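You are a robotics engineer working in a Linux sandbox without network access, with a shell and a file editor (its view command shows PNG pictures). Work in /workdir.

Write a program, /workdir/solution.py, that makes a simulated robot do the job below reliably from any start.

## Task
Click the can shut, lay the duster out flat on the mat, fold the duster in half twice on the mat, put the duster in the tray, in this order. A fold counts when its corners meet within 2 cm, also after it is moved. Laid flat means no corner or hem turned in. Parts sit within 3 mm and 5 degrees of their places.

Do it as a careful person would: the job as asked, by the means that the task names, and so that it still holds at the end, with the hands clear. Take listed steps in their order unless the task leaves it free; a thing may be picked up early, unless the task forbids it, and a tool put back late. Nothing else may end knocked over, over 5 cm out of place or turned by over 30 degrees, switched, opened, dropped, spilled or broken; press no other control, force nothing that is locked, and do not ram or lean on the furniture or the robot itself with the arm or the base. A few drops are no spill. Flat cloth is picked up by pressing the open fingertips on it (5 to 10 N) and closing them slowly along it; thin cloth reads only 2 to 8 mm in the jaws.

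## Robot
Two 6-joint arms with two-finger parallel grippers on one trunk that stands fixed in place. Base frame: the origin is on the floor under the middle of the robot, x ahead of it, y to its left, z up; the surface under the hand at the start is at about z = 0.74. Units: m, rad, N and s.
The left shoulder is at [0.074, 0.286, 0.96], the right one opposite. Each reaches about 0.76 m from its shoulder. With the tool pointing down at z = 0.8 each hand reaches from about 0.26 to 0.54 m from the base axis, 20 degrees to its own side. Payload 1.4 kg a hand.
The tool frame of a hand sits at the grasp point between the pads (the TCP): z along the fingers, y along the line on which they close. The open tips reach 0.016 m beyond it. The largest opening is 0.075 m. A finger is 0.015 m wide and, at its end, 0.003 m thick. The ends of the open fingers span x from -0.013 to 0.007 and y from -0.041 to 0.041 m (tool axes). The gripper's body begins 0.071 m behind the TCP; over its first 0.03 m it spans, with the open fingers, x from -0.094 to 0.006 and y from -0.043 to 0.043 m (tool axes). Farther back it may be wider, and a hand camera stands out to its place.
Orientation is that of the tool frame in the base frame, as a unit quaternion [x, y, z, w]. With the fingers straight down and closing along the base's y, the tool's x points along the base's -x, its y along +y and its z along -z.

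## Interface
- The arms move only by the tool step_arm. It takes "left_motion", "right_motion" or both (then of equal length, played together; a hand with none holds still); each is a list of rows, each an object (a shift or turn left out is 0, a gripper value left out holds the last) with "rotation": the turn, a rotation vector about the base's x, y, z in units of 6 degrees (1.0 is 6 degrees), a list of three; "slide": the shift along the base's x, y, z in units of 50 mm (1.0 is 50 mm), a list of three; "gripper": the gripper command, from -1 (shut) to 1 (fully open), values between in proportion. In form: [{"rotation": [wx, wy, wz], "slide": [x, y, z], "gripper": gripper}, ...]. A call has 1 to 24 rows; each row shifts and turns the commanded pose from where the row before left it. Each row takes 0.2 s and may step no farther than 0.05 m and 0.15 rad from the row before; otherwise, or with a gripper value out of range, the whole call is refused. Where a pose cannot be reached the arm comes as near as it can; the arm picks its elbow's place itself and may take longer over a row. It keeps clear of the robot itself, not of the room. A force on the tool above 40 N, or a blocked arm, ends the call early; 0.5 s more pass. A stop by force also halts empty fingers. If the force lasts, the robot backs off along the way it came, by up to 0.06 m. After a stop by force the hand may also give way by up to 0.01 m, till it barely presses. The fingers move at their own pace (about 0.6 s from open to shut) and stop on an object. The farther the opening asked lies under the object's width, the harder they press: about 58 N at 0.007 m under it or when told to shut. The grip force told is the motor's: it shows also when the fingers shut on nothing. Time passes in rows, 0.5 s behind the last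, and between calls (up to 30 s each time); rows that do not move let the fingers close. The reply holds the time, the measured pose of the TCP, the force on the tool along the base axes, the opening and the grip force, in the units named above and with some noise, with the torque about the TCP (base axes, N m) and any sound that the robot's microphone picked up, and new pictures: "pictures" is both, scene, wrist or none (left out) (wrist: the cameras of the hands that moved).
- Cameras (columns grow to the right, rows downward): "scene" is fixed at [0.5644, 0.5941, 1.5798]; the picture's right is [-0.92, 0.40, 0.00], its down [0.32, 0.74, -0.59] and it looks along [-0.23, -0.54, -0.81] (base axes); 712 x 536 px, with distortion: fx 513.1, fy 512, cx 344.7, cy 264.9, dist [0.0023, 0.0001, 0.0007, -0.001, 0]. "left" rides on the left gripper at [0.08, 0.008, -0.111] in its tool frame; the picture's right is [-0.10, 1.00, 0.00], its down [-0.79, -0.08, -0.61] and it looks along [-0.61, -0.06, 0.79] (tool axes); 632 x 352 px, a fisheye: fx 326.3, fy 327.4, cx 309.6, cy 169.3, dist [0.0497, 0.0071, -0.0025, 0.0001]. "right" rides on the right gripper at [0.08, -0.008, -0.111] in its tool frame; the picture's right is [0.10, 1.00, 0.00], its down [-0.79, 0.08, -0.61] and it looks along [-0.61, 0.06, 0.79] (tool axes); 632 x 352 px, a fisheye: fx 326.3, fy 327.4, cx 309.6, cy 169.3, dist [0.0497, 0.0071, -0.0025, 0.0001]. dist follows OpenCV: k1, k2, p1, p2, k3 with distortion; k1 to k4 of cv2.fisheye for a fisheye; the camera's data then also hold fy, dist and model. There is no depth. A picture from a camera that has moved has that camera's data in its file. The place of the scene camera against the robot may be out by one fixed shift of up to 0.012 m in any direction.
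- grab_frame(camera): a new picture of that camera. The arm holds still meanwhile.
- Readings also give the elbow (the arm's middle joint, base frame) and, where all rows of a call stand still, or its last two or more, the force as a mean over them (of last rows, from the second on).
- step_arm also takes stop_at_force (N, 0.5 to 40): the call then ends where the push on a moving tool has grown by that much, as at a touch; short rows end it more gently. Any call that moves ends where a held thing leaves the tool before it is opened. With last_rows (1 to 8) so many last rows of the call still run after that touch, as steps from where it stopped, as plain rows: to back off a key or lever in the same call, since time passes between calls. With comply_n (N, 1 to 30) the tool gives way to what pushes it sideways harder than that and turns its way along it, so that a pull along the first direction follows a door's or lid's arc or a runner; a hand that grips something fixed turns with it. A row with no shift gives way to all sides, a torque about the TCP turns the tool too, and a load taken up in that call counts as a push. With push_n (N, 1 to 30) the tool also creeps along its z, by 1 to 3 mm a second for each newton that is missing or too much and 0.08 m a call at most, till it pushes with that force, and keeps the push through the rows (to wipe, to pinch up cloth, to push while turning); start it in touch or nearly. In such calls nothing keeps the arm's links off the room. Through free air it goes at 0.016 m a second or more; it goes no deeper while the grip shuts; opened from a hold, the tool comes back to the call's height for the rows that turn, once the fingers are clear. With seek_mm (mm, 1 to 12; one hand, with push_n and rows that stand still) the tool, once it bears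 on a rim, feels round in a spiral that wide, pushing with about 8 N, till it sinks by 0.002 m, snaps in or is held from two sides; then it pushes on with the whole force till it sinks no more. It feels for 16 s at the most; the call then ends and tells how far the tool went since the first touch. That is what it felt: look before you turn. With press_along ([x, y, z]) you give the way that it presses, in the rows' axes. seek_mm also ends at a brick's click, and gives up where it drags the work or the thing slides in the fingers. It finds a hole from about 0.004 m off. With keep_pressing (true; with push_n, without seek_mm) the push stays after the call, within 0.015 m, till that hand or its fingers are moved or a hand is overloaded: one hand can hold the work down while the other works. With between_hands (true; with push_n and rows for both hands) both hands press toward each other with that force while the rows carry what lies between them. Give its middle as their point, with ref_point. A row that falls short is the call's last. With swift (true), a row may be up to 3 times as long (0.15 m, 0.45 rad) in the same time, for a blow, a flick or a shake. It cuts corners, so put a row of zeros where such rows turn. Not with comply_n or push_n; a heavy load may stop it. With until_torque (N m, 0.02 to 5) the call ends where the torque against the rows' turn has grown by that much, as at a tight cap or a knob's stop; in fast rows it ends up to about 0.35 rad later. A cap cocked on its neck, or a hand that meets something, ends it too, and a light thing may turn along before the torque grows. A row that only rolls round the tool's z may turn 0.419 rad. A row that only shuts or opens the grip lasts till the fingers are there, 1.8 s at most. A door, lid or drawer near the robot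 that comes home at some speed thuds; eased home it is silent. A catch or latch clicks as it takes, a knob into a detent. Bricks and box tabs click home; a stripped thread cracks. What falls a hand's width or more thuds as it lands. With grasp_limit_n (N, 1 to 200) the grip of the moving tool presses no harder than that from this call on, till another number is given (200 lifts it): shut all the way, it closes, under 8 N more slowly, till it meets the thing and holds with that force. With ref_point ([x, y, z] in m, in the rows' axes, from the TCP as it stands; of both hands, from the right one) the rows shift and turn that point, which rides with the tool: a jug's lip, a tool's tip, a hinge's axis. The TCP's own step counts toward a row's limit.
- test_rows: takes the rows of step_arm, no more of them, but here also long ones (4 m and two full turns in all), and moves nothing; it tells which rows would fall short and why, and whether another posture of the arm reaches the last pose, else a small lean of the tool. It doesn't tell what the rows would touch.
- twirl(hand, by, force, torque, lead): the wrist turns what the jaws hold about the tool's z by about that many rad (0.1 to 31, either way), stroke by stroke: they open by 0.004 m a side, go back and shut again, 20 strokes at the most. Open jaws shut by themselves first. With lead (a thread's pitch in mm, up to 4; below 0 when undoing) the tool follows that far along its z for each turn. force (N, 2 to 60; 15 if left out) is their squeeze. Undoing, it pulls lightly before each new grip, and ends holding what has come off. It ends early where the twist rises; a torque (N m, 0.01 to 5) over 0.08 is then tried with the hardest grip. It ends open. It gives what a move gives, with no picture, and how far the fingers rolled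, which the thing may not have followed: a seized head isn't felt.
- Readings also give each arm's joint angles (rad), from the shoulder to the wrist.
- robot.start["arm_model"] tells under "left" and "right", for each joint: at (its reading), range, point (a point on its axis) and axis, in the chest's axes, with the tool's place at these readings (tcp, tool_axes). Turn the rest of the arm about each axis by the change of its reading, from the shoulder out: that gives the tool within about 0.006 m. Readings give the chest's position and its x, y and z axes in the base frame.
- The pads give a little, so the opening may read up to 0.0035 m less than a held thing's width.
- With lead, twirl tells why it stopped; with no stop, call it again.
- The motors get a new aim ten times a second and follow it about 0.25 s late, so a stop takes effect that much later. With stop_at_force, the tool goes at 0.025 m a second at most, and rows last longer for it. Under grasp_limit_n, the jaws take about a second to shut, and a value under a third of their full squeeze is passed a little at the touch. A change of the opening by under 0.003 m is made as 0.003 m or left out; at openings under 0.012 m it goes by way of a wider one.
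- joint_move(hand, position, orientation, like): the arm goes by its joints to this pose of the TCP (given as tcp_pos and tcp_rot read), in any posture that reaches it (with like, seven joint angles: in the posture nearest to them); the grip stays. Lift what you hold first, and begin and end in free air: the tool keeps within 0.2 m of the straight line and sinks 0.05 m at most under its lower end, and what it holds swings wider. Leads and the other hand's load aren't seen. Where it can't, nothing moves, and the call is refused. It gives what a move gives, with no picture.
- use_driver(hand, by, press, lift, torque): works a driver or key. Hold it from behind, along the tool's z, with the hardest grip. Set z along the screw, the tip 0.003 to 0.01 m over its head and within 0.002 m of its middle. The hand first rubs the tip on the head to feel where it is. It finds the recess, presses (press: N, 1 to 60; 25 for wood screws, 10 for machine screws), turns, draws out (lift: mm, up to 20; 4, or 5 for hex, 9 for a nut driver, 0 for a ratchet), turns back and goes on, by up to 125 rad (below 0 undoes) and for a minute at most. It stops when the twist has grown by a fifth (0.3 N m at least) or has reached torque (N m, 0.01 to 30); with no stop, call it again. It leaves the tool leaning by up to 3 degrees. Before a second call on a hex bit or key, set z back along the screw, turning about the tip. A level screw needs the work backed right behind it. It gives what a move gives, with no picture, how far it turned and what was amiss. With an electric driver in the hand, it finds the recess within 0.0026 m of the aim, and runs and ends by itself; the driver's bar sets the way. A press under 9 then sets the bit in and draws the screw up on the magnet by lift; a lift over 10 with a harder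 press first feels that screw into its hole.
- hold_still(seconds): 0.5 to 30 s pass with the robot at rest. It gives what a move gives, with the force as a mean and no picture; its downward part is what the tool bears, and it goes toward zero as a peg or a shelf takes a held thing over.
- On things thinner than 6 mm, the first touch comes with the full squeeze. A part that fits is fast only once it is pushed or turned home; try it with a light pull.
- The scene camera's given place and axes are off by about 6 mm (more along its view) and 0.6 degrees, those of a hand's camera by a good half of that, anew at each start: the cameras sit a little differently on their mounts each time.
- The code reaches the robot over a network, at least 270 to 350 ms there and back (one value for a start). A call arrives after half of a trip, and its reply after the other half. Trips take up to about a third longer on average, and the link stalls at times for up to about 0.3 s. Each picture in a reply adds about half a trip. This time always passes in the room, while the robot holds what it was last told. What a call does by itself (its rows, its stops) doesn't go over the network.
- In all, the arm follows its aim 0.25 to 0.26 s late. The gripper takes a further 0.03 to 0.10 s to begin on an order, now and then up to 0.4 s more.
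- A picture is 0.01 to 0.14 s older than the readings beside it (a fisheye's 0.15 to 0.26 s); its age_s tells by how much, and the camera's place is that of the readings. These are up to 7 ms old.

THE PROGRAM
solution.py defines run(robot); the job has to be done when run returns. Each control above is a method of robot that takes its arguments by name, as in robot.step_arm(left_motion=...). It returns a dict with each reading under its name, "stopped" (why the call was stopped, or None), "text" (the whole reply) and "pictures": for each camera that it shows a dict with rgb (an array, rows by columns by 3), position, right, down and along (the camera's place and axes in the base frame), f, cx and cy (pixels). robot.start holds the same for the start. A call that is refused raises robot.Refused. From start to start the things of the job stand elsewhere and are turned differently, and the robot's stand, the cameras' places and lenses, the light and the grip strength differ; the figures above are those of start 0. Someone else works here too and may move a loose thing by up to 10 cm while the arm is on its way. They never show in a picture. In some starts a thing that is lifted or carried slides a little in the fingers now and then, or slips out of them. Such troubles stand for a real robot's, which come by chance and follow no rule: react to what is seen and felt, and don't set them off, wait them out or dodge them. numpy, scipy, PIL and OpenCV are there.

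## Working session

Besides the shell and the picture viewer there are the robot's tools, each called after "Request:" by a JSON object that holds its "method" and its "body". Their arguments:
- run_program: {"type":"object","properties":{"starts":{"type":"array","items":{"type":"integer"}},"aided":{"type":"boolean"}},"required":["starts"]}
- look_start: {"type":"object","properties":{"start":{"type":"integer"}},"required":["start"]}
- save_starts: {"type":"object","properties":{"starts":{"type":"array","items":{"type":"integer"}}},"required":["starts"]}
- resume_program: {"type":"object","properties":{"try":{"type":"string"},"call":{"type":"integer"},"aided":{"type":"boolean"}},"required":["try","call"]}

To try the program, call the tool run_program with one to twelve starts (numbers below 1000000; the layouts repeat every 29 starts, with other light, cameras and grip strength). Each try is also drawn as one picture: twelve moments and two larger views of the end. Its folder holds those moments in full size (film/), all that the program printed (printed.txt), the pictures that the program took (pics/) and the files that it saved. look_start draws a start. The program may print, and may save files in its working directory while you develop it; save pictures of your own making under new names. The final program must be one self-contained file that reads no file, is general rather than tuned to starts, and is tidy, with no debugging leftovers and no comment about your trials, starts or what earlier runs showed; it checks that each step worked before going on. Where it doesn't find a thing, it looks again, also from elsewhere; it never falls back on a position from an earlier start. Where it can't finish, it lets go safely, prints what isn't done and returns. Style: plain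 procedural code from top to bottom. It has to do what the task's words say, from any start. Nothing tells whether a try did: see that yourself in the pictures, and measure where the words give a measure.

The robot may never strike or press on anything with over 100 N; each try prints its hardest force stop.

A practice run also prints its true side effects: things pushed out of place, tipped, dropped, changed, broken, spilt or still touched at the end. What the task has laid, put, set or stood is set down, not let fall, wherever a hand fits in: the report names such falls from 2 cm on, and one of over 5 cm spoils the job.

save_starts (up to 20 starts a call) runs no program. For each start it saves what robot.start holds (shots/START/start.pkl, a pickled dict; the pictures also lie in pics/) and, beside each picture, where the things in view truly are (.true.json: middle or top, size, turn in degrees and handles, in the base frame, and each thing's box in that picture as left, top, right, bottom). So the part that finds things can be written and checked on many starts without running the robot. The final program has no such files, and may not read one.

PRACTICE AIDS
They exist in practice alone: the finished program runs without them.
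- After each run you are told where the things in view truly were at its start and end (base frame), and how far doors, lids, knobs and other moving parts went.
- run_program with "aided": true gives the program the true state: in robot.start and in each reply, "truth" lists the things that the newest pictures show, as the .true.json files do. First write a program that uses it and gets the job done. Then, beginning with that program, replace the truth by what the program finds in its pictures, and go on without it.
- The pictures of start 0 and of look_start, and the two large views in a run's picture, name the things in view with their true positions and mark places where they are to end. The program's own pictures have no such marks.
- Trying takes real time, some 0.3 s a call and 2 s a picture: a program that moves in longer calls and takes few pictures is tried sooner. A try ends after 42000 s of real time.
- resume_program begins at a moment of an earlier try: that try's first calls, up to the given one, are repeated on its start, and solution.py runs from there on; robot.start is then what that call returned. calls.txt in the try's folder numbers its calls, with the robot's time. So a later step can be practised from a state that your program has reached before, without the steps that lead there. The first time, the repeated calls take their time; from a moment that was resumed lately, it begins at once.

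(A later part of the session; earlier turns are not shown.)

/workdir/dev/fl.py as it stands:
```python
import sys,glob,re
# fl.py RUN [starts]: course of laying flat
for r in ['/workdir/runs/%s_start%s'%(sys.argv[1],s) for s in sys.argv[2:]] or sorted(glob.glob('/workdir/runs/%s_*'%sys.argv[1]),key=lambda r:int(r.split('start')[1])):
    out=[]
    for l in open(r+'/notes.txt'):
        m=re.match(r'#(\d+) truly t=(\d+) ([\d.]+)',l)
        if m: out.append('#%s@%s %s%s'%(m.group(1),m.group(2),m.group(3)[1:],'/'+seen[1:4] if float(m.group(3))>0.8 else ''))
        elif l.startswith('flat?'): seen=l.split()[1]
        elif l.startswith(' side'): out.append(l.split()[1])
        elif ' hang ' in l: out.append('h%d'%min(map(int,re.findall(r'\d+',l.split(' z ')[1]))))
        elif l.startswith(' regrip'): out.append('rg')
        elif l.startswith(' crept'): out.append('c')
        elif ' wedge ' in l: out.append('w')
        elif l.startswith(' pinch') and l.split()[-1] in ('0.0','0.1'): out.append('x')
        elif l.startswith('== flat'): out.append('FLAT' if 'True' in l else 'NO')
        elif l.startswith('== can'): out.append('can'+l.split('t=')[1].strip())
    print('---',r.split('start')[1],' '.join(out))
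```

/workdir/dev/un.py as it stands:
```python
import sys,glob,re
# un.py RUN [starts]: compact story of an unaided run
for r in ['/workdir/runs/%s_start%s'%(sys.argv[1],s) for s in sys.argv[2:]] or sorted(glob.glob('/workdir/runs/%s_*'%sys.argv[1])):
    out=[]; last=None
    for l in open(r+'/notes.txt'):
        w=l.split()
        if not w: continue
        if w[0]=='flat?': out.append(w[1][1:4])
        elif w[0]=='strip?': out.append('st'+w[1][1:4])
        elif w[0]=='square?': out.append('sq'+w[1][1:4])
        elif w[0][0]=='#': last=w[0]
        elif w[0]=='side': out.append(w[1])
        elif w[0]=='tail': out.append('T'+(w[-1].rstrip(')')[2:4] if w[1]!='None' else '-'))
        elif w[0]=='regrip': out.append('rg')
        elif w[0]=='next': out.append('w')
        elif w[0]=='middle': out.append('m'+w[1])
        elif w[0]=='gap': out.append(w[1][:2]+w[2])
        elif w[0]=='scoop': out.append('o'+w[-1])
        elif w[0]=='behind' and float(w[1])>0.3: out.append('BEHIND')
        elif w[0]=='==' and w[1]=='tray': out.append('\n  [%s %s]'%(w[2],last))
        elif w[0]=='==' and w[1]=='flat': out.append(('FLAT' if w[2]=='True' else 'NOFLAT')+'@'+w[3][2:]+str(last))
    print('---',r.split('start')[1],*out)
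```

```bash
cd /workdir; for s in $(seq 224 235); do echo "--- $s"; grep -E '^==|faces (over|o|MISS|behind)| gap|^The|^Not|middle' runs/169_start$s/notes.txt | cut -c1-60 | tr '\n' ';' | sed 's/ faces//g; s/middle//g; s/surplus/s/g'; echo; done; cd dev; python3 rel.py 169; python3 fl.py 169
```

```text
--- 224
== can t=123;== tray t=147;== flat True t=307;  r got -0 s -4:-7;  l got -1 s -3:-5; gap 6 e0;== once t=402; over 17/7; over 1/9; o 2.5; behind 0.00/1.00; gap 9 e0;== twice t=484;== stowed t=522; gap 13 e0;The job is done.;
--- 225
== can t=196;== tray t=254;== flat True t=721;  r got -2 s -2:0;  l got -1 s 1:3; gap 7 e0;== once t=824; over 18/7; over -2/9; o 2.5; behind 0.00/1.00; gap 7 e0;== twice t=921;== stowed t=963; gap 7 e0;The job is done.;
--- 226
== can t=88;== tray t=121;== flat True t=337;  r got 1 s -2:-1;  l got 5 s -4:-7; gap 3 e0;== once t=439; over 11/-0; over 4/13; over 1/19; o 1.6; behind 0.00/1.00; gap 14 e0;== twice t=555;== stowed t=601; gap 26 e1;== tray t=621;== flat False t=1103;Not done: lay the duster out flat, fold the duster in half t;
--- 227
== can t=94;== tray t=125;== flat True t=387;  r got -1 s -5:-1;  l got 2 s 6:6; gap 10 e1;== once t=490; over 16/-5; over 2/-2; o 2.4; behind 0.00/1.00; gap 13 e1;== twice t=585;== stowed t=627; gap 7 e0;The job is done.;
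--- 228
== can t=96;== tray t=129;== flat False t=817;Not done: lay the duster out flat, fold the duster in half t;
--- 229
== can t=109;== tray t=148;== flat True t=401;  r got -3 s -28:-26;  r got 3 s -4:-4;  l got 2 s -1:-0; gap 4 e0;== once t=535; over 10/11; over 1/11; o 2.6; behind 0.00/1.00;== tray t=657;== flat False t=837;Not done: lay the duster out flat, fold the duster in half t;
--- 230
== can t=82;== tray t=125;== flat True t=445;  r got 3 s 3:3;  l got -3 s -1:-6; gap 1 e0;== once t=539; over 19/-1; over -1/3; o 2.2; behind 0.00/1.00; gap 14 e0;== twice t=628;== stowed t=669; gap 14 e0;The job is done.;
--- 231
== can t=76;== tray t=117;== flat True t=279;  r got -0 s 4:1;  l got -4 s 2:-5; gap 3 e0;== once t=374; over 17/-6; over -1/-4; o 2.6; behind 0.00/1.00; gap 7 e0;== twice t=456;== stowed t=495; gap 20 e0;== tray t=510;== flat False t=896;Not done: lay the duster out flat, fold the duster in half t;
--- 232
== can t=96;== tray t=147;== flat True t=341;  r got -2 s 1:2;  l got -3 s -0:-8; gap 6 e0;== once t=439; over 14/5; over 0/8; o 2.3; behind 0.00/1.00; gap 8 e0;== twice t=530;== stowed t=572; gap 11 e0;The job is done.;
--- 233
== can t=63;== tray t=108;== flat True t=339;  r got 1 s 1:7;  l got 0 s -2:2; gap 9 e0;== once t=435; over 13/2; over 1/5; o 2.4; behind 0.00/1.00; gap 8 e0;== twice t=522;== stowed t=562; gap 8 e0;The job is done.;
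--- 234
== can t=69;== tray t=97;== flat True t=362;  r got -4 s 1:-4;  l got 5 s -3:9; gap 6 e0;== once t=458; over 17/-0; over -0/2; o 2.4; behind 0.00/1.00; gap 32 e87;== tray t=544;== flat False t=900;Not done: lay the duster out flat, fold the duster in half t;
--- 235
== can t=56;== tray t=101;== flat True t=593;  r got 6 s 1:0;  l got -1 s -8:-5; gap 4 e0;== once t=694; over 17/-2; over -2/-2; o 2.2; behind 0.00/1.00; gap 9 e0;== twice t=782;== stowed t=825; gap 7 e0;The job is done.;
--- 224 
  flat t=307|mr-0/-4:-7|ml-1/-3:-5|mat R -19,5,6 L -10,2,7|R -12,2,5 g6|Fover 17/7|drawn 288/290 (-12,3,5 -28,287,39 -19,288,27)|FL [[15, 40], [16, 28]]|Fover 1/9|Fo 2.5|Fbehind 0.00/1.00|free 19/19 (-12,2,3 -19,-2,4 -12,-1,13)|sq[152,154]|twice 19/19 (-12,2,3 -19,-2,4 -12,-1,13) g9|sq[154,154]|o4.7|scoop 20/20|rim 23/25|sq[160,151]|trayl 25/27 (-11,-3,4 -19,-9,7 -25,6,10) g13|home 25/27|The job is done
--- 225 
  flat t=721|mr-2/-2:0|ml-1/1:3|mat R -5,4,-2 L -5,3,4|R -5,4,-3 g7|Fover 18/7|drawn 284/286 (-4,4,-2 -21,281,41 -16,284,34)|FL [[8, 45], [11, 38]]|Fover -2/9|Fo 2.5|Fbehind 0.00/1.00|free 9/13 (-3,1,0 -6,-7,7 -3,-4,13)|sq[149,155]|twice 9/13 (-3,1,0 -6,-7,7 -3,-3,13) g7|sq[149,155]|o4.0|scoop 9/12|rim 11/14|sq[149,152]|trayl 10/13 (-1,-2,1 -1,-10,7 -4,-4,12) g7|home 9/13|The job is done
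--- 226 
  flat t=337|mr1/-2:-1|ml5/-4:-7|mat R 0,4,2 L -4,1,4|R 1,3,2 g3|Fover 11/-0|drawn 285/287 (1,4,3 -6,281,42 0,285,35)|FL [[10, 44], [14, 37]]|Fover 4/13|drawn 281/283 (0,4,3 -10,279,38 -3,281,37)|FL [[1, 40], [3, 39]]|Fover 1/19|Fo 1.6|Fbehind 0.00/1.00|free 125/125 (1,4,3 1,125,2 5,13,5)|sq[153,154]|twice 125/125 (1,4,3 1,125,2 5,13,5) g14|sq[155,153]|o3.0|scoop 126/126|rim 108/108|sq[159,142]|trayl 129/129 (3,1,2 -29,121,4 31,6,3) g26 e1|
  flat False t=1103|home 379/379|Not done: lay t
--- 227 
  flat t=387|mr-1/-5:-1|ml2/6:6|mat R -7,6,8 L -8,4,0|R -4,5,7 g10 e1|Fover 16/-5|drawn 288/288 (-4,5,7 -1,288,17 6,284,12)|FL [[21, 18], [17, 13]]|Fover 2/-2|Fo 2.4|Fbehind 0.00/1.00|free 9/13 (-4,5,4 -9,1,10 -1,6,10)|sq[159,149]|twice 9/13 (-4,5,4 -9,1,10 -1,6,10) g13 e1|sq[159,149]|o3.8|scoop 9/13|rim 7/13|sq[152,147]|trayl 8/13 (-3,-1,5 -4,-2,9 -7,5,11) g7|home 9/14|The job is done
--- 228 
  flat False t=817|home 304/304|Not done: lay t
--- 229 
  flat t=401|mr-3/-28:-26|mr3/-4:-4|ml2/-1:-0|mat R -6,4,4 L -5,4,2|R -10,1,3 g4|Fover 10/11|drawn 283/287 (-10,1,3 -33,282,42 -25,280,35)|FL [[10, 45], [8, 38]]|Fover 1/11|Fo 2.6|Fbehind 0.00/1.00|free 10/12 (-10,0,1 -6,-2,5 0,3,7)|sq[152,180]|
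  flat False t=837|home 135/135|Not done: lay t
--- 230 
  flat t=445|mr3/3:3|ml-3/-1:-6|mat R -8,0,1 L -4,-13,4|R -8,-1,1 g1|Fover 19/-1|drawn 278/280 (-8,-1,2 -15,270,38 -11,277,36)|FL [[-1, 39], [6, 37]]|Fover -1/3|Fo 2.2|Fbehind 0.00/1.00|free 12/16 (-9,-2,2 -4,6,9 3,2,13)|sq[151,159]|twice 12/16 (-9,-2,2 -4,6,9 3,2,13) g14|sq[151,159]|o3.3|scoop 14/17|rim 14/16|sq[155,150]|trayl 13/16 (-6,-1,3 -1,2,11 6,5,13) g14|home 13/16|The job is done
--- 231 
  flat t=279|mr-0/4:1|ml-4/2:-5|mat R -7,0,3 L -10,-5,14|R -3,0,2 g3|Fover 17/-6|drawn 287/289 (-2,0,2 10,287,36 8,286,17)|FL [[21, 41], [20, 22]]|Fover -1/-4|Fo 2.6|Fbehind 0.00/1.00|free 13/15 (-3,-1,2 0,-11,-3 4,-12,9)|sq[155,157]|twice 13/15 (-3,-1,2 0,-11,-3 4,-12,9) g7|sq[155,157]|o3.6|scoop 15/16|rim 24/25|sq[160,151]|trayl 21/21 (-1,-2,3 19,-7,-3 20,-6,6) g20|
  flat False t=896|home 254/254|Not done: lay t
--- 232 
  flat t=341|mr-2/1:2|ml-3/-0:-8|mat R -8,3,4 L -7,-3,14|R -10,5,4 g6|Fover 14/5|drawn 283/285 (-11,5,4 -18,268,49 -15,283,37)|FL [[-5, 50], [10, 38]]|Fover 0/8|Fo 2.3|Fbehind 0.00/1.00|free 11/19 (-11,4,3 -6,-5,0 -4,0,19)|sq[151,151]|twice 11/13 (-11,4,3 -6,-5,0 -4,-1,13) g8|sq[151,152]|o3.9|scoop 11/15|rim 12/13|sq[155,153]|trayl 12/13 (-5,-3,5 4,-12,0 1,-4,9) g11|home 12/13|The job is done
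--- 233 
  flat t=339|mr1/1:7|ml0/-2:2|mat R -4,6,4 L -7,2,3|R -4,8,2 g9|Fover 13/2|drawn 291/293 (-7,8,3 -12,291,32 -7,289,26)|FL [[20, 38], [18, 32]]|Fover 1/5|Fo 2.4|Fbehind 0.00/1.00|free 11/14 (-5,6,0 -5,-5,3 1,-1,11)|sq[155,148]|twice 11/14 (-5,6,0 -5,-5,3 1,-1,11) g8|sq[155,148]|o3.8|scoop 10/14|rim 11/11|sq[150,149]|trayl 12/12 (-4,0,2 3,-10,4 4,-4,9) g8|home 12/12|The job is done
--- 234 
  flat t=362|mr-4/1:-4|ml5/-3:9|mat R -2,-1,11 L -10,-1,4|R -8,-1,9 g6|Fover 17/-0|drawn 287/290 (-10,0,10 -20,287,38 -11,272,31)|FL [[19, 39], [4, 32]]|Fover -0/2|Fo 2.4|Fbehind 0.00/1.00|free 30/37 (-13,-2,2 -4,-8,12 12,15,25)|sq[148,153]|twice 29/37 (-12,-2,2 -3,-8,12 12,15,25) g32 e87|
  flat False t=900|home 317/317|Not done: lay t
--- 235 
  flat t=593|mr6/1:0|ml-1/-8:-5|mat R -5,0,0 L -7,-4,-3|R -5,1,1 g4|Fover 17/-2|drawn 283/284 (-5,2,1 -3,281,28 0,283,29)|FL [[14, 32], [16, 33]]|Fover -2/-2|Fo 2.2|Fbehind 0.00/1.00|free 9/21 (-5,2,1 1,-1,20 3,-3,20)|sq[156,156]|twice 9/21 (-5,2,1 1,-1,20 3,-3,20) g9|sq[156,156]|o3.9|scoop 9/21|rim 8/15|sq[155,152]|trayl 6/15 (-2,-2,1 4,-5,14 3,-1,14) g7|home 6/15|The job is done
--- 224 can123 #1@150 .21 c h6 x w #4@307 .97/.94 #5@307 .97/.94 FLAT
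--- 225 can196 #1@262 .25 c h8 w #4@421 .96/.92 s #5@450 .93/.89 e2 #6@475 .92/.88 s #7@506 .95/.90 s #8@538 .95/.91 N #9@632 .97/.92 s #10@662 .97/.92 s #11@692 .97/.92 s #12@721 .99/.94 #13@721 .99/.94 FLAT
--- 226 can88 #1@127 .24 c h9 w #4@281 .93/.89 s #5@310 .95/.92 s #6@337 .98/.95 #7@337 .98/.95 FLAT U0.22 #38@628 .24 U0.36 #39@665 .37 U0.38 #40@695 .38 #41@778 .45 h28 h27 rg h5 rg c h6 w NO
--- 227 can94 #1@131 .22 c h6 x w #4@291 .88/.83 s #5@321 .92/.88 e1e2 #6@357 .91/.87 s #7@387 .97/.93 #8@387 .97/.93 FLAT
--- 228 can96 #1@135 .25 c h12 w #4@286 .48 h9 rg c h9 x x w #8@519 .77 L #10@635 .76 N #11@706 .73 L NO
--- 229 can109 #1@157 .23 c h7 x w #4@338 .93/.89 s #5@368 .95/.91 s #6@401 .97/.93 #7@401 .97/.93 FLAT U0.26 #30@666 .26 U0.26 #31@699 .26 U0.31 #32@735 .30 U0.32 #33@773 .32 U0.22 #34@810 .22 NO
--- 230 can82 #1@127 .22 c h8 w #4@261 .82/.81 s #5@286 .78 L #7@397 .95/.92 s #8@420 .96/.93 s #9@445 .97/.95 #10@445 .97/.95 FLAT
--- 231 can76 #1@119 .24 c h8 w #4@256 .94/.91 s #5@279 .00/.96 #6@279 .00/.96 FLAT U0.27 #35@512 .26 U0.37 #36@550 .40 #37@594 .38 h22 h22 rg c h31 h30 rg c h13 w NO
--- 232 can96 #1@153 .24 c h6 w #4@313 .98/.93 s #5@341 .99/.94 #6@341 .99/.94 FLAT
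--- 233 can63 #1@111 .25 c h9 w #4@267 .94/.90 s #5@289 .96/.91 e0 #6@315 .95/.91 s #7@339 .97/.93 #8@339 .97/.93 FLAT
--- 234 can69 #1@100 .20 c h8 x w #4@253 .69 N #5@340 .97/.93 s #6@362 .98/.94 #7@362 .98/.94 FLAT U0.24 #29@546 .26 U0.24 #30@575 .26 x U0.38 #31@627 .41 #32@663 .43 h16 h15 rg h6 w NO
--- 235 can56 #1@104 .25 c h8 h8 rg h12 w #6@348 .42 h7 h7 rg c h6 w #11@568 .96/.93 s #12@593 .99/.96 #13@593 .99/.96 FLAT
```

```bash
cd /workdir/dev; for r in $(seq 153 169); do python3 rel.py $r 2>/dev/null | grep -oE '(sq\[[0-9,]*\]\|twice [^|]*\|sq\[[0-9,]*\]\|o[0-9.]*\|scoop [0-9/]*\|(rim [0-9/]*\|)?)?sq\[[0-9,]*\]\|trayl [^|]*' | sed "s/^/$r /" | sed -E 's/\|scoop [0-9/]*//; s/\|rim [0-9/]*//'; done; echo; for r in $(seq 159 169); do python3 rel.py $r 2>/dev/null | grep -oE 'Fo [0-9.]*\|(Fbehind [0-9./]*\|)?free [0-9]*' | sed -E 's/Fo //; s/\|Fbehind [0-9./]*//; s/\|free /:/' | tr '\n' ' '; done; echo; ls /workdir/runs/169_start229/ | head -60; cat sh.py wg.py
```

```text
159 sq[153,156]|twice 12/20 (-3,-1,2 -3,-12,7 -1,-5,20) g12|sq[152,156]|o3.2|sq[149,153]|trayl 7/18 (0,-1,2 6,-4,9 4,3,18) g16
159 sq[158,142]|twice 42/42 (-7,3,-1 -9,32,22 -5,42,7) g18|sq[158,142]|o3.8|sq[153,162]|trayl 74/75 (-4,2,2 8,-23,8 -16,48,14) g6 e42
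159 sq[156,154]|trayl 17/21 (0,0,1 4,-17,7 1,-11,19) g15
159 sq[156,152]|twice 15/25 (0,4,9 0,-10,11 12,-1,23) g14|sq[156,152]|o4.4|sq[153,156]|trayl 13/23 (3,5,10 8,-6,9 13,3,19) g17
159 sq[169,154]|trayl 30/30 (-1,3,4 29,-4,6 16,5,5) g29
159 sq[152,165]|twice 39/39 (-1,2,1 5,-37,4 16,-29,17) g7|sq[152,165]|o3.8|sq[164,159]|trayl 43/46 (1,0,2 26,-35,5 33,-27,19) g40
159 sq[152,154]|twice 9/14 (-6,-1,0 -2,-4,13 3,0,11) g13|sq[152,154]|o3.2|sq[152,150]|trayl 9/15 (1,0,2 5,-2,14 9,4,11) g22
161 sq[160,149]|trayl 17/27 (3,-1,1 11,3,14 13,12,21) g20
161 sq[169,153]|trayl 29/30 (1,-2,10 29,6,7 22,11,7) g23
161 sq[153,159]|twice 10/11 (3,-6,0 -7,-6,5 -3,-7,8) g3|sq[153,160]|o4.8|sq[151,151]|trayl 9/11 (6,-5,1 5,-3,6 5,4,8) g11
161 sq[160,148]|twice 37/42 (-32,-1,3 -37,3,4 -34,13,21) g15|sq[160,148]|o3.7|sq[154,148]|trayl 16/28 (1,0,5 -1,7,8 -1,16,23) g17
162 sq[156,154]|twice 23/23 (-2,5,5 11,-14,11 7,1,12) g16|sq[156,154]|o3.7|sq[169,158]|trayl 34/35 (2,3,9 31,-14,9 24,-2,13) g33
163 sq[168,152]|trayl 22/23 (22,-3,7 4,3,5 7,2,8) g23
163 sq[151,157]|twice 12/15 (-5,1,1 -2,-11,7 4,-8,10) g9|sq[151,157]|o4.4|sq[153,154]|trayl 11/13 (1,-1,2 7,-9,7 6,-2,9) g12
163 sq[152,156]|twice 6/12 (-5,2,2 -5,-4,8 0,-1,12) g6|sq[152,154]|o4.7|sq[168,150]|trayl 23/25 (-1,-1,4 18,-11,7 22,-7,10) g25 e7
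163 sq[156,158]|twice 7/12 (-5,2,5 -3,3,8 0,7,10) g10|sq[156,158]|o3.7|sq[152,147]|trayl 11/15 (1,0,5 6,6,6 4,11,10) g15
163 sq[156,149]|twice 10/14 (-3,4,1 -9,-4,4 -8,3,12) g10|sq[157,149]|o4.2|sq[159,151]|trayl 13/16 (1,1,4 13,-4,4 9,3,13) g16
168 sq[152,156]|twice 10/15 (-3,7,10 -6,9,11 -3,9,11) g12 e93|sq[152,156]|o3.5|sq[151,149]|trayl 6/7 (0,-1,6 1,0,7 -1,5,6) g8
168 sq[153,153]|twice 15/16 (-3,-2,2 -7,13,1 -2,13,9) g17|sq[153,153]|o4.1|sq[154,152]|trayl 18/19 (0,-3,3 -4,12,2 -5,15,7) g17
168 sq[158,155]|twice 15/19 (-5,-1,6 -13,9,12 -9,4,10) g8|sq[159,155]|o4.1|sq[153,151]|trayl 12/16 (0,-3,7 -10,5,12 -9,5,13) g11
168 sq[155,155]|twice 10/14 (-4,0,1 -8,7,-1 -4,6,13) g11|sq[155,155]|o5.0|sq[151,145]|trayl 5/8 (1,-2,1 -2,-1,2 -3,1,8) g4
168 sq[158,153]|twice 64/64 (-45,-46,1 -48,-36,13 -45,-37,14) g16|sq[158,154]|o3.6|sq[150,148]|trayl 16/22 (-1,1,6 -1,13,14 1,16,16) g24
168 sq[151,147]|trayl 32/32 (-3,-2,2 -2,2,5 13,26,6) g12
169 sq[152,154]|twice 19/19 (-12,2,3 -19,-2,4 -12,-1,13) g9|sq[154,154]|o4.7|sq[160,151]|trayl 25/27 (-11,-3,4 -19,-9,7 -25,6,10) g13
169 sq[149,155]|twice 9/13 (-3,1,0 -6,-7,7 -3,-3,13) g7|sq[149,155]|o4.0|sq[149,152]|trayl 10/13 (-1,-2,1 -1,-10,7 -4,-4,12) g7
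169 sq[153,154]|twice 125/125 (1,4,3 1,125,2 5,13,5) g14|sq[155,153]|o3.0|sq[159,142]|trayl 129/129 (3,1,2 -29,121,4 31,6,3) g26 e1
169 sq[159,149]|twice 9/13 (-4,5,4 -9,1,10 -1,6,10) g13 e1|sq[159,149]|o3.8|sq[152,147]|trayl 8/13 (-3,-1,5 -4,-2,9 -7,5,11) g7
169 sq[151,159]|twice 12/16 (-9,-2,2 -4,6,9 3,2,13) g14|sq[151,159]|o3.3|sq[155,150]|trayl 13/16 (-6,-1,3 -1,2,11 6,5,13) g14
169 sq[155,157]|twice 13/15 (-3,-1,2 0,-11,-3 4,-12,9) g7|sq[155,157]|o3.6|sq[160,151]|trayl 21/21 (-1,-2,3 19,-7,-3 20,-6,6) g20
169 sq[151,151]|twice 11/13 (-11,4,3 -6,-5,0 -4,-1,13) g8|sq[151,152]|o3.9|sq[155,153]|trayl 12/13 (-5,-3,5 4,-12,0 1,-4,9) g11
169 sq[155,148]|twice 11/14 (-5,6,0 -5,-5,3 1,-1,11) g8|sq[155,148]|o3.8|sq[150,149]|trayl 12/12 (-4,0,2 3,-10,4 4,-4,9) g8
169 sq[156,156]|twice 9/21 (-5,2,1 1,-1,20 3,-3,20) g9|sq[156,156]|o3.9|sq[155,152]|trayl 6/15 (-2,-2,1 4,-5,14 3,-1,14) g7

2.6:38 2.5:30 2.6:10 2.2:37 2.0:22 2.0:217 1.9:206 2.6:23 1.7:214 2.1:180 2.2:24 2.5:13 2.4:7 2.3:7 2.3:10 2.4:10 2.1:15 2.3:15 2.2:10 2.3:64 2.4:30 2.5:19 2.5:9 1.6:125 2.4:9 2.6:10 2.2:12 2.6:13 2.3:11 2.4:11 2.4:30 2.2:9 
calls.txt
film
film.png
log.txt
notes.txt
p008_side.pkl
p009_drawn.pkl
p010_side.pkl
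p011_drawn.pkl
p012_side.pkl
p013_drawn.pkl
p016_once.pkl
pics
printed.txt
s001_truly_t=157_0.23.jpg
s002_hang_0.14.jpg
s003_wedge_0.48.jpg
s004_truly_t=338_0.93.jpg
s005_truly_t=368_0.95.jpg
s006_truly_t=401_0.97.jpg
s007_truly_t=401_0.97.jpg
s014_onmat.jpg
s015_released.jpg
s016_oncer.jpg
s018_drawn.jpg
s024_lifted.jpg
s026_coming.jpg
s028_free.jpg
s029_truly.jpg
s030_truly_t=666_0.26.jpg
s031_truly_t=699_0.26.jpg
s032_truly_t=735_0.30.jpg
s033_truly_t=773_0.32.jpg
s034_truly_t=810_0.22.jpg
s035_home.jpg
settle.txt
solution.py
state.pkl
w008_side.jpg
w009_drawn.jpg
w010_side.jpg
w011_drawn.jpg
w012_side.jpg
w013_drawn.jpg
w017_end.jpg
w019_end.jpg
w020_end.jpg
w021_astride.jpg
w022_shut.jpg
w023_lift.jpg
w025_coming.jpg
w027_free.jpg
import sys,glob,cv2,numpy as np,os,re
# sh.py cols run regex [starts...] : the saved overhead shots
cols=int(sys.argv[1]); W=1260//cols; ims=[]
for r in ['/workdir/runs/%s_start%s'%(sys.argv[2],s) for s in sys.argv[4:]] or sorted(glob.glob('/workdir/runs/%s_*'%sys.argv[2]),key=lambda r:int(r.split('start')[1])):
    for f in sorted(glob.glob(r+'/s*.jpg')):
        b=os.path.basename(f)[1:-4]
        if re.search(sys.argv[3],b):
            im=cv2.resize(cv2.imread(f),(W,W),interpolation=cv2.INTER_AREA); t=r.split('start')[1]+':'+b.lstrip('0')
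            cv2.putText(im,t,(2,11),0,.4,(0,0,0),3); cv2.putText(im,t,(2,11),0,.4,(255,255,255),1); ims.append(im)
print(len(ims))
while len(ims)%cols: ims.append(0*ims[0])
cv2.imwrite('/workdir/tmp/a.png',np.vstack([np.hstack(ims[i:i+cols]) for i in range(0,len(ims),cols)]))
import sys,glob,re,cv2,numpy as np
# wg.py RUN regex nth cols [starts]: wrist pictures
ims=[]; cols=int(sys.argv[4]); W=1520//cols
for r in ['/workdir/runs/%s_start%s'%(sys.argv[1],s) for s in sys.argv[5:]] or sorted(glob.glob('/workdir/runs/%s_*'%sys.argv[1]),key=lambda r:int(r.split('start')[1])):
    fs=[f for f in sorted(glob.glob(r+'/w*.jpg')) if re.search(sys.argv[2],f.split('/')[-1])]
    for f in eval('fs[%s]'%sys.argv[3]):
        im=cv2.resize(cv2.imread(f)[40:,100:530],(W,W*312//430),interpolation=cv2.INTER_AREA); cv2.putText(im,r.split('start')[1]+f.split('/')[-1][4:-4],(4,16),0,0.55,(0,0,255),2); ims.append(im)
while len(ims)%cols: ims.append(ims[0]*0)
cv2.imwrite('/workdir/tmp/a.png',np.vstack([np.hstack(ims[i:i+cols]) for i in range(0,len(ims),cols)]))
```

```bash
cd /workdir/dev; python3 sh.py 7 169 'released|drawn|lifted|coming|free|truly$' 229 234 224 226; for r in 159 160 161 162; do python3 rel.py $r | grep -oE 'Fo [0-9.]*\|(Fbehind [0-9./]*\|)?free [0-9]*' | sed "s/^/$r /" | tr '\n' ';'; done
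```

```text
29
161 Fo 2.6|free 38;161 Fo 2.5|free 30;161 Fo 2.6|free 10;161 Fo 2.2|free 37;161 Fo 2.0|free 22;162 Fo 2.0|free 217;162 Fo 1.9|free 206;162 Fo 2.6|free 23;162 Fo 1.7|free 214;162 Fo 2.1|free 180;
```

View /workdir/tmp/a.png

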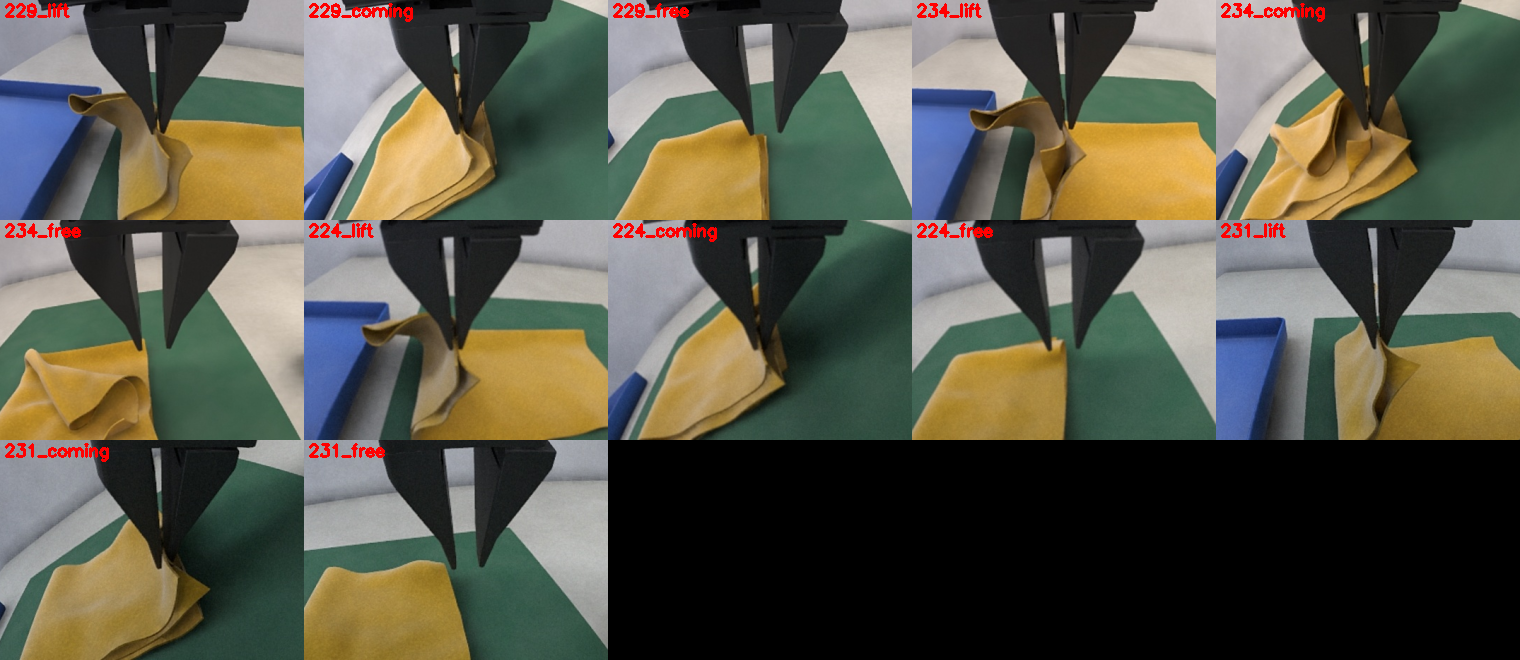

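```bash
cd /workdir/dev; python3 wg.py 169 'lift|coming|free|twice|tray' ':' 5 229 234 224 231; grep -E 'carry|scoop|release<stow' ../runs/169_start224/log.txt | cut -c1-150 | tail -16; echo;  grep -E 'carry|scoop|release<stow' ../runs/169_start231/log.txt | cut -c1-150 | tail -12
```

```text
456 carry_hem<fold_again l [354 117  24] d[1 0 1] y6 p21 r37.5 f[-2  3  1] o2.5  
491 travel<scoop l [455 227  45] d[2 0 1] y-43 p-0 r-4.0 f[0 0 1] o47.1  
493 lower<scoop l [453 224  31] d[ 0 -2  0] y-43 p-0 r-4.0 f[1 1 1] o47.1  
494 lower<scoop l [453 222  13] d[ 0 -1  0] y-43 p-0 r-3.9 f[0 2 1] o47.1  
498 press<scoop l [453 222   2] d[  0  -1 -19] y-43 p0 r-3.9 f[-1  1  9] o47.1  
500 scoop<stow l [450 220   2] d[  0  -2 -19] y-43 p-0 r-4.7 f[ 2  2 10] o37.2  
501 scoop<stow l [448 216   2] d[ -2  -2 -19] y-43 p-0 r-5.4 f[ 4  1 10] o26.4  
503 scoop<stow l [444 212   3] d[ -3  -3 -19] y-43 p-0 r-6.1 f[ 3  0 10] o16.7  
504 scoop<stow l [441 209   3] d[ -4  -3 -19] y-43 p1 r-6.5 f[4 0 9] o7.4  
505 scoop<stow l [440 208   3] d[ -5  -3 -19] y-43 p0 r-6.3 f[2 1 9] o4.7  
506 shut<scoop l [440 208   3] d[ -5  -3 -19] y-43 p0 r-6.3 f[2 1 8] o4.7  
509 carry<stow l [444 214  36] d[3 1 0] y-43 p-1 r-0.6 f[ 0 -1 -2] o4.3  
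515 carry<stow l [391 480  92] d[ 2  0 -2] y-40 p-0 r-0.4 f[-3 -2  0] o4.3  
518 carry<stow l [423 517  14] d[ 1  0 -4] y-40 p-0 r-0.3 f[-4 -2  1] o4.3  
520 release<stow l [423 516  14] d[ 1  1 -4] y-40 p-0 r-0.2 f[1 1 0] o40.3  
522 release<stow l [424 518  70] d[0 0 0] y-40 p-0 r-0.1 f[ 0 -1 -1] o40.3  

472 scoop<stow l [448  58   0] d[ -5   6 -19] y-44 p0 r-4.6 f[-6  4  7] o35.4  
474 scoop<stow l [446  56   0] d[ -6   6 -19] y-45 p0 r-5.5 f[-1  1  8] o26.6  
475 scoop<stow l [442  52   0] d[ -7   7 -19] y-44 p0 r-6.4 f[ 5 -1 11] o16.8  
476 scoop<stow l [439  49   1] d[ -9   7 -19] y-44 p1 r-7.0 f[ 6 -1 10] o8.6  
478 scoop<stow l [439  49   1] d[-11   6 -19] y-45 p-0 r-5.8 f[-4  4 10] o3.6  
479 shut<scoop l [439  49   1] d[-11   6 -19] y-45 p-0 r-5.8 f[-4  3  9] o3.6  
482 carry<stow l [446  53  30] d[0 4 0] y-45 p1 r-0.0 f[ 6 -4 -1] o3.2  
488 carry<stow l [391 324  94] d[-2  7 -4] y-40 p-0 r-0.1 f[-5 -1 -1] o3.2  
491 carry<stow l [420 361  16] d[ 0  6 -6] y-40 p-1 r0.0 f[-4  0  1] o3.2  
493 release<stow l [424 361  15] d[-4  6 -5] y-40 p-0 r0.3 f[-3  0  1] o40.2  
495 release<stow l [425 362  72] d[-5  5 -2] y-40 p-0 r0.3 f[ 0  1 -1] o40.2  
541 carry<peel l [429 -81  14] d[ 0  1 -2] y0 p19 r1.4 f[-1  2  1] o2.2  
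```

View /workdir/tmp/a.png

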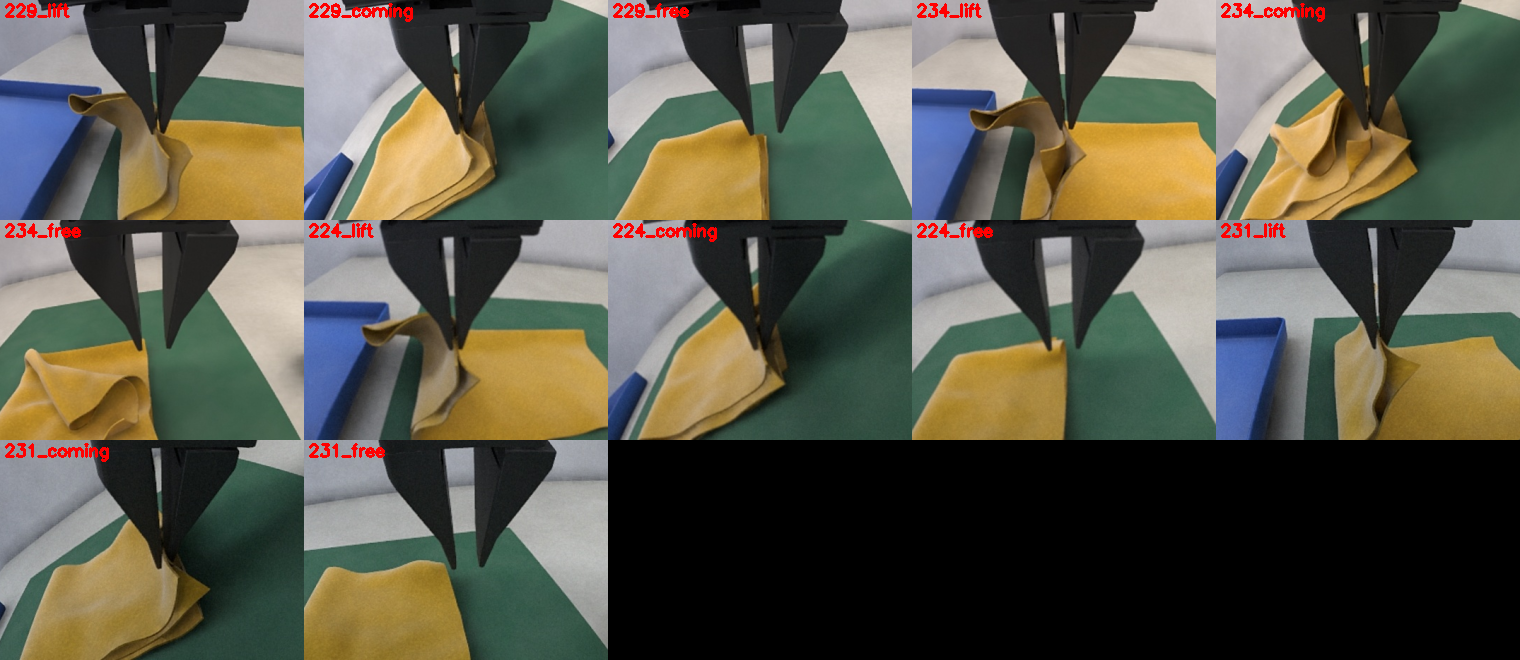

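```bash
cd /workdir/dev; python3 un.py 152 | cut -c1-1500; nproc; uptime; ls -la --time-style=full-iso ../runs/169_start224/ | awk '{print $7,$9}' | sed -n '2,12p'; for s in 224 226 233 228; do stat -c '%y' ../runs/169_start$s/printed.txt ../runs/169_start$s/notes.txt; done; for d in ../runs/152_*; do echo $(stat -c '%y' $d/printed.txt | cut -c12-19) $(tail -1 $d/log.txt | cut -d' ' -f1); done; stat -c '%y' ../runs/151_*/printed.txt | tail -1
```

```text
--- 1000 
  [t=256 None] .20 T20 rg T34 w .75 R .77 N .72 L .79 L .92 s .87 e1 .85 NO .82 e0e1e2 .84 s .93 .93 FLAT@1115#12 mr ml on3 on4 st.48 o4.6 sq.25 tw40 tw40 
  [t=1323 #16] .25 T3 w .92 s .95 .95 FLAT@1504#22 mr ml ml ml ml on3 on10 st.48 o3.7 sq.25 tw20 tw21 
  [t=1794 #26] .25 T26 rg T33 w .93 s .95 .95 FLAT@2088#32 mr ml on3 on3 st.47 o8.0 sq.24 tw19 tw16 sq.24 o3.9 sq.23 tr14
--- 1001 
  [t=141 None] .27 T29 w .43 rg T34 w .96 e3 .95 .95 FLAT@573#5 mr ml ml on0 on6 st.48 o3.2 st.46 o7.4 sq.25 tw17 tw3 sq.25 o3.4 sq.24 tr18 
  [t=945 #14] .23 rg .31 T2 rg T33 w .93 s .95 .95 FLAT@1374#20 mr ml on1 on2 st.48 o7.0 sq.26 tw16 sq.26 o3.2 sq.24 tr17 
  [t=1626 #27] .24 rg T26 rg T29 w .92 s .93 e2 .92 s .93 e2 .92 NO .84 s .80 N .94 s .94 .94 FLAT@2269#39 mr mr mr ml on8 on6 st.45 o6.1 sq.24 tw11 sq.24 o4.0 sq.22 tr11
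--- 1002 
  [t=152 None] .31 T30 w .95 .95 FLAT@307#3 mr ml on2 on6 st.48 o8.4 sq.29 
  [t=480 #7] .29 T27 w .65 N .80 L .92 s .93 s .91 s .92 s .91 NO .88 s .83 s .80 N .78 T26 rg T27 w .75 N .71 L .87 s .90 e1 .88 s .89 NO .89 e0 .92 s .90 e0 .90 s .89 N .90 s .93 s .92 s .93 .93 FLAT@2058#35 mr ml on1 on3 st.47 o2.9 st.44 o4.0 sq.24 tw40 tw40 
  [t=2338 #40] .24 T32 w .90 s .89 e1e2 .88 s .90 e1 .89 N .89 s .90 s .90 s .92 s .91 NO .85 s .85 s .85 N .89 s .93 s .92 s .94 e0 .92 FLAT@3151#61 mr ml on5 on2 st.46 o10.7 sq.26 
  [t=3323 #65] .26 T17 rg T17 rg rg T24 w .75 R .77 N .76 L .75 rg T27 w .90 s .93 e3 .92 s .91 s .94 FLAT@4502#75 mr ml 
  [t=4613 #75] NOFLAT@4980#75 
  [t=4988 #75] NOFLAT@5019#75
--- 1003 
  [t=89 None] .21 T30 w .90 s .91 s .93 .93 FLAT@282#5 mr ml on2 on3 st.47 o5.3 sq.25 tw21 tw21 
  [t=482 #9] .25 T31 w .93 s .95 .95 FLAT@644#15 mr ml on2 on4 st.47 o8.6 sq.25 tw14 sq.25 o4.9 sq.25 tr40 
  [t=858 #22] .26 rg T22 rg T25 rg T27 w .88 s .86 e2 .86 N .90 s .93 s .90 s .91 s .89 N .92 s .95 .95 FLAT@1638#35 mr ml on1 on7 st.47 o8.4 sq.25 tw27 tw18 sq.25 sq.25 tw26 tw23 
  [t=1907 #43] .25 T31 w .86 s .89 s .90 s .91 s .87 N .93 s .95 .95 FLAT@2245#54 mr ml on1 on5 st.47 o3.6 sq.24 tw15 sq.24 o2.9 sq.24 tr15
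--- 1004
--- 1005 
  [t=93 None] .30 T31 w .93 s .97 .97 FLAT@270#4 mr ml on3 on2 st.48 o3.3 st.46 o3.5 sq.25 tw17 tw18 sq.25 sq.25 tw16 tw17 sq.25 o4.0 sq.23 tr14
--- 1006 
  [t=141 None] .23 T24 rg .24 T28 w .39 rg T21 rg .34 T18 rg rg T28 w .33 rg T27 w .63 R .66 N .66 T21 rg T31 w .82 s .88 e2e3 .86 NO .73 N .90 s .90 e0e2 .93 s .87 NO .76 T26 rg T22 rg T26 w NOFLAT@2378#17 
  [t=2387 #17] .45 rg T23 rg T26 w .86 s .91 e1 .91 s .89 NO .89 e0e3 .87 s .89 e0 .89 N .89 s .91 e0 .90 s .83 LO .78 L .78 rg T18 rg T30 w .90 s .91 s .90 s .93 .93 FLAT@3765#37 mr ml on12 on13 st.46 o8.8 sq.26 tw40 tw40 
  [t=3986 #41] .26 T24 rg T22 rg T20 rg T27 w .77 N .77 R .88 s .90 s .86 NO .77 T31 w .91 s .88 e3 .87 s .90 s .91 N NOFLAT@5102#55
--- 1007 
  [t=235 None] .24 T28 w .68 L .93 s .92 s .91 s .93 .93 FLAT@614#7 mr ml on1 on5 st.47 o3.0 st.45 o6.2 sq.26 tw16 tw16 sq.26 o4.6 sq.25 tr15
--- 1008 
  [t=134 None] .21 T25 rg T27 w .31 rg T26 rg T24 rg T29 w .93 s .90 e1 .90 s .89 LO .91 s .90 s .91 s .92 s .93 FLAT@1017#11 mr ml on3 on1 st.48 o2.7 st.46 o3.6 sq.26 tw22 tw21 
  [t=1281 #16] .26 T27 w .61 L .79 N .89 s .94 .94 FLAT@1611#24 mr ml on30 on12 
  [t=1704 #24] .48 .45 T21 rg T26 rg T28 w .81 s .82 e0e1 .80 L .90 s .89 e1 .87 s .94 .94 FLAT@2485#36 mr ml on27 on2 
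  [t=2586 #36] .48 T26 rg T27 rg T28 w .53 rg T26 rg T22 rg T30 w .88 s .92 s .88 s .91 e0e2 .88 LO .77 N .88 s .89 e0e2 .90 s .78 R .73 T30 w .86 s .92 e1 .91 s .88 L .92 s .95 e0e2 .91 s .88 NO .79 N .92 s .94 .94 FLAT@4415#63 mr mr ml on5 on6 st.45 o9.0 sq.25 tw35 tw22 
  [t=4659 #67] .24 T24 rg T37 w .83 s .89 e1e3 .87 s .90 RO NOFLAT@5080#74
--- 1009 
  [t=154 None] .25 T27 w .89 s .93 s .95 .95 FLAT@380#5 mr ml on1 on3 st.48 o4.1 sq.25 tw16 tw17 sq.25 o2.7 sq.25 tw15 sq.25 o3.8 sq.25 tr20 
  [t=736 #16] .27 rg T20 rg T20 rg T29 w .39 rg T22 rg T25 rg T21 rg .29 rg T32 w .78 R .70 N .68 rg T20 rg T27 w .84 s .89 e1e3 .87 s .86 NO .78 N .91 s .94 e2 .93 s .90 e2 .89 NO .84 e1 .83 s .85 NO .83 e1e2e3 .79 T30 w .82 s .77 N NOFLAT@3314#40 
  [t=3328 #40] .82 s .86 s .82 NO .84 e1e3 .81 N .93 s .92 e1 .92 s .90 s .93 FLAT@3763#50 mr ml on14 on1 st.47 o3.9 sq.24 tw10 sq.24 o3.2 sq.24 tr19 
  [t=4029 #57] .25 rg T18 rg T25 rg T23 w .36 rg T32 w .93 s .91 s .92 s .92 e2 .91 N .92 s .91 s .91 s .93 e2 .92 L NOFLAT@5093#70
--- 1010 
  [t=96 None] .20 T29 w .79 N .83 s .82 e0 .83 L .92 s .96 .96 FLAT@526#8 mr mr ml on3 on3 st.47 o6.0 sq.24 tw10 sq.24 o3.2 sq.24 tr9
--- 1011 
  [t=100 None] .26 T33 w .68 L .81 s .90 e1 .90 s .91 e1 .90 N .92 s .95 .95 FLAT@543#10 mr ml on2 on2 st.47 o10.2 sq.26 
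  [t=709 #14] .26 T30 rg T22 rg T34 w .91 s .94 e2 .94 e2 .93 s .93 RO .92 s .95 .95 FLAT@1294#23 mr ml on2 on2 st.47 o4.0 sq.25 tw19 tw18 sq.25 o3.4 sq.24 tr23 
  [t=1557 #31] .24 rg T31 w .90 s .95 .95 FLAT@1785#36 mr ml on21 on3 
  [t=1881 #36] .47 T24 rg T26 rg T29 w .91 s .92 e1 .90 s .92 s .93 N .92 s .89 e3 .88 s .89 R .93 s .91 s .93 s .92 s .95 FLAT@2645#53 mr ml on2 on6 st.48 o2.8 st.46 o4.3 sq.25 tw40 tw40 
  [t=2891 #58] .25 T23 rg T31 w .79 N .79 R .86 s .88 s .89 s .90 s .89 L .90 s .91 e2 .91 s .89 NO .80 e1 .81 N .91 s .94 .94 FLAT@3784#77 mr ml on2 on4 st.48 o3.7 sq.25 tw13 sq.25 o3.7 sq.23 tr26 
  [t=4012 #84] .24 rg T25 rg T27 w .90 s .93 s .88 s .92 e0 .90 N .93 s .94 .94 FLAT@4547#94 mr mr mr ml on18 on13 st.47 o2.8 st.45 sq.45 
  [t=4754 #99] .45 T- rg T30 w NOFLAT@5053#100
2
 18:58:35 up 22:04,  0 users,  load average: 0.05, 0.04, 0.09
18:29:17.482215850 .
18:06:56.810791776 ..
00:00:00.000000000 calls.txt
18:29:17.442215848 film
00:00:00.000000000 film.png
18:28:55.226214911 log.txt
18:28:57.274533364 notes.txt
18:18:33.708053837 p006_side.pkl
18:19:11.811204745 p007_drawn.pkl
18:19:27.922316762 p008_side.pkl
18:20:26.583928602 p009_drawn.pkl
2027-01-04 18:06:32.385191848 +0000
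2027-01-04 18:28:57.274533364 +0000
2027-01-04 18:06:31.090409382 +0000
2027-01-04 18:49:53.626367956 +0000
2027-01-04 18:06:57.094791788 +0000
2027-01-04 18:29:50.027122385 +0000
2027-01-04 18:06:32.098790734 +0000
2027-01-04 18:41:36.325939429 +0000
12:04:36 2357
12:12:30 2622
13:07:06 5050
12:09:29 2492
11:09:12 711
11:16:14 663
13:09:45 5137
11:23:32 963
13:12:24 5107
13:02:17 5136
11:22:30 813
13:10:08 5079
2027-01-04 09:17:36.483295469 +0000
```

```bash
cd /workdir/dev; python3 sh.py 7 169 '^0(29|[34].)_(truly_t|wedge|home)' 226 229 231 234; for s in 226 231 234; do grep -A14 'side U' ../runs/169_start$s/notes.txt | grep -E 'pinch|side U|truly' | cut -c1-170 | head -9; done
```

```text
23
 side U0.22 [0.132 0.147 0.124 0.151]
#38 truly t=628 0.24 [12, 0, 3, 13, 12, 3] z [1 1 1 1]
 pinch left <genexpr> w 46 roll 0.0/0.2 lean -0 off -2 1 z 8.6 up 19 o 3.2
 side U0.36 [0.257 0.063 0.245 0.149]
#39 truly t=665 0.37 [12, 0, 25, 14, 12, 25] z [1 0 0 0]
 side U0.38 [0.262 0.065 0.244 0.149]
#40 truly t=695 0.38 [12, 0, 25, 14, 12, 25] z [1 0 0 0]
 pinch right <genexpr> w 44 roll 0.0/-0.0 lean -0 off -0 0 z 1.9 up 13 o 2.1
 pinch left <genexpr> w 44 roll 0.0/-0.2 lean -0 off -2 -0 z 1.5 up 29 o 3.0
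 side U0.27 [0.14  0.161 0.159 0.139]
#35 truly t=512 0.26 [2, 0, 2, 1, 2, 2] z [1 1 1 1]
 pinch left <genexpr> w 46 roll 0.0/-0.1 lean -0 off 0 -0 z 6.1 up 19 o 2.2
 side U0.37 [0.24  0.074 0.241 0.151]
#36 truly t=550 0.40 [24, 0, 20, 4, 23, 20] z [2 0 0 0]
 pinch right <genexpr> w 44 roll 0.0/0.2 lean -0 off -0 0 z 1.6 up 16 o 2.4
#37 truly t=594 0.38 [23, 1, 19, 5, 23, 20] z [1 0 0 0]
 pinch right take_patch w 40 roll 0.0/-0.7 lean -0 off -4 -2 z 5.2 up 12 o 6.8
 side U0.24 [0.151 0.145 0.148 0.14 ]
#29 truly t=546 0.26 [1, 1, 3, 3, 1, 4] z [1 0 0 3]
 side U0.24 [0.151 0.143 0.148 0.141]
#30 truly t=575 0.26 [1, 1, 3, 3, 1, 4] z [1 0 0 3]
 pinch left <genexpr> w 46 roll 0.0/-0.4 lean 10 off 1 -1 z 0.4 up 12 o 0.0
 pinch left <genexpr> w 46 roll 0.0/0.2 lean 10 off -0 1 z 1.0 up 15 o 1.9
 side U0.38 [0.252 0.146 0.29  0.074]
#31 truly t=627 0.41 [25, 2, 23, 2, 26, 23] z [0 1 0 0]
 pinch right <genexpr> w 44 roll 0.0/-0.1 lean -0 off -0 -1 z 1.3 up 27 o 1.9
```

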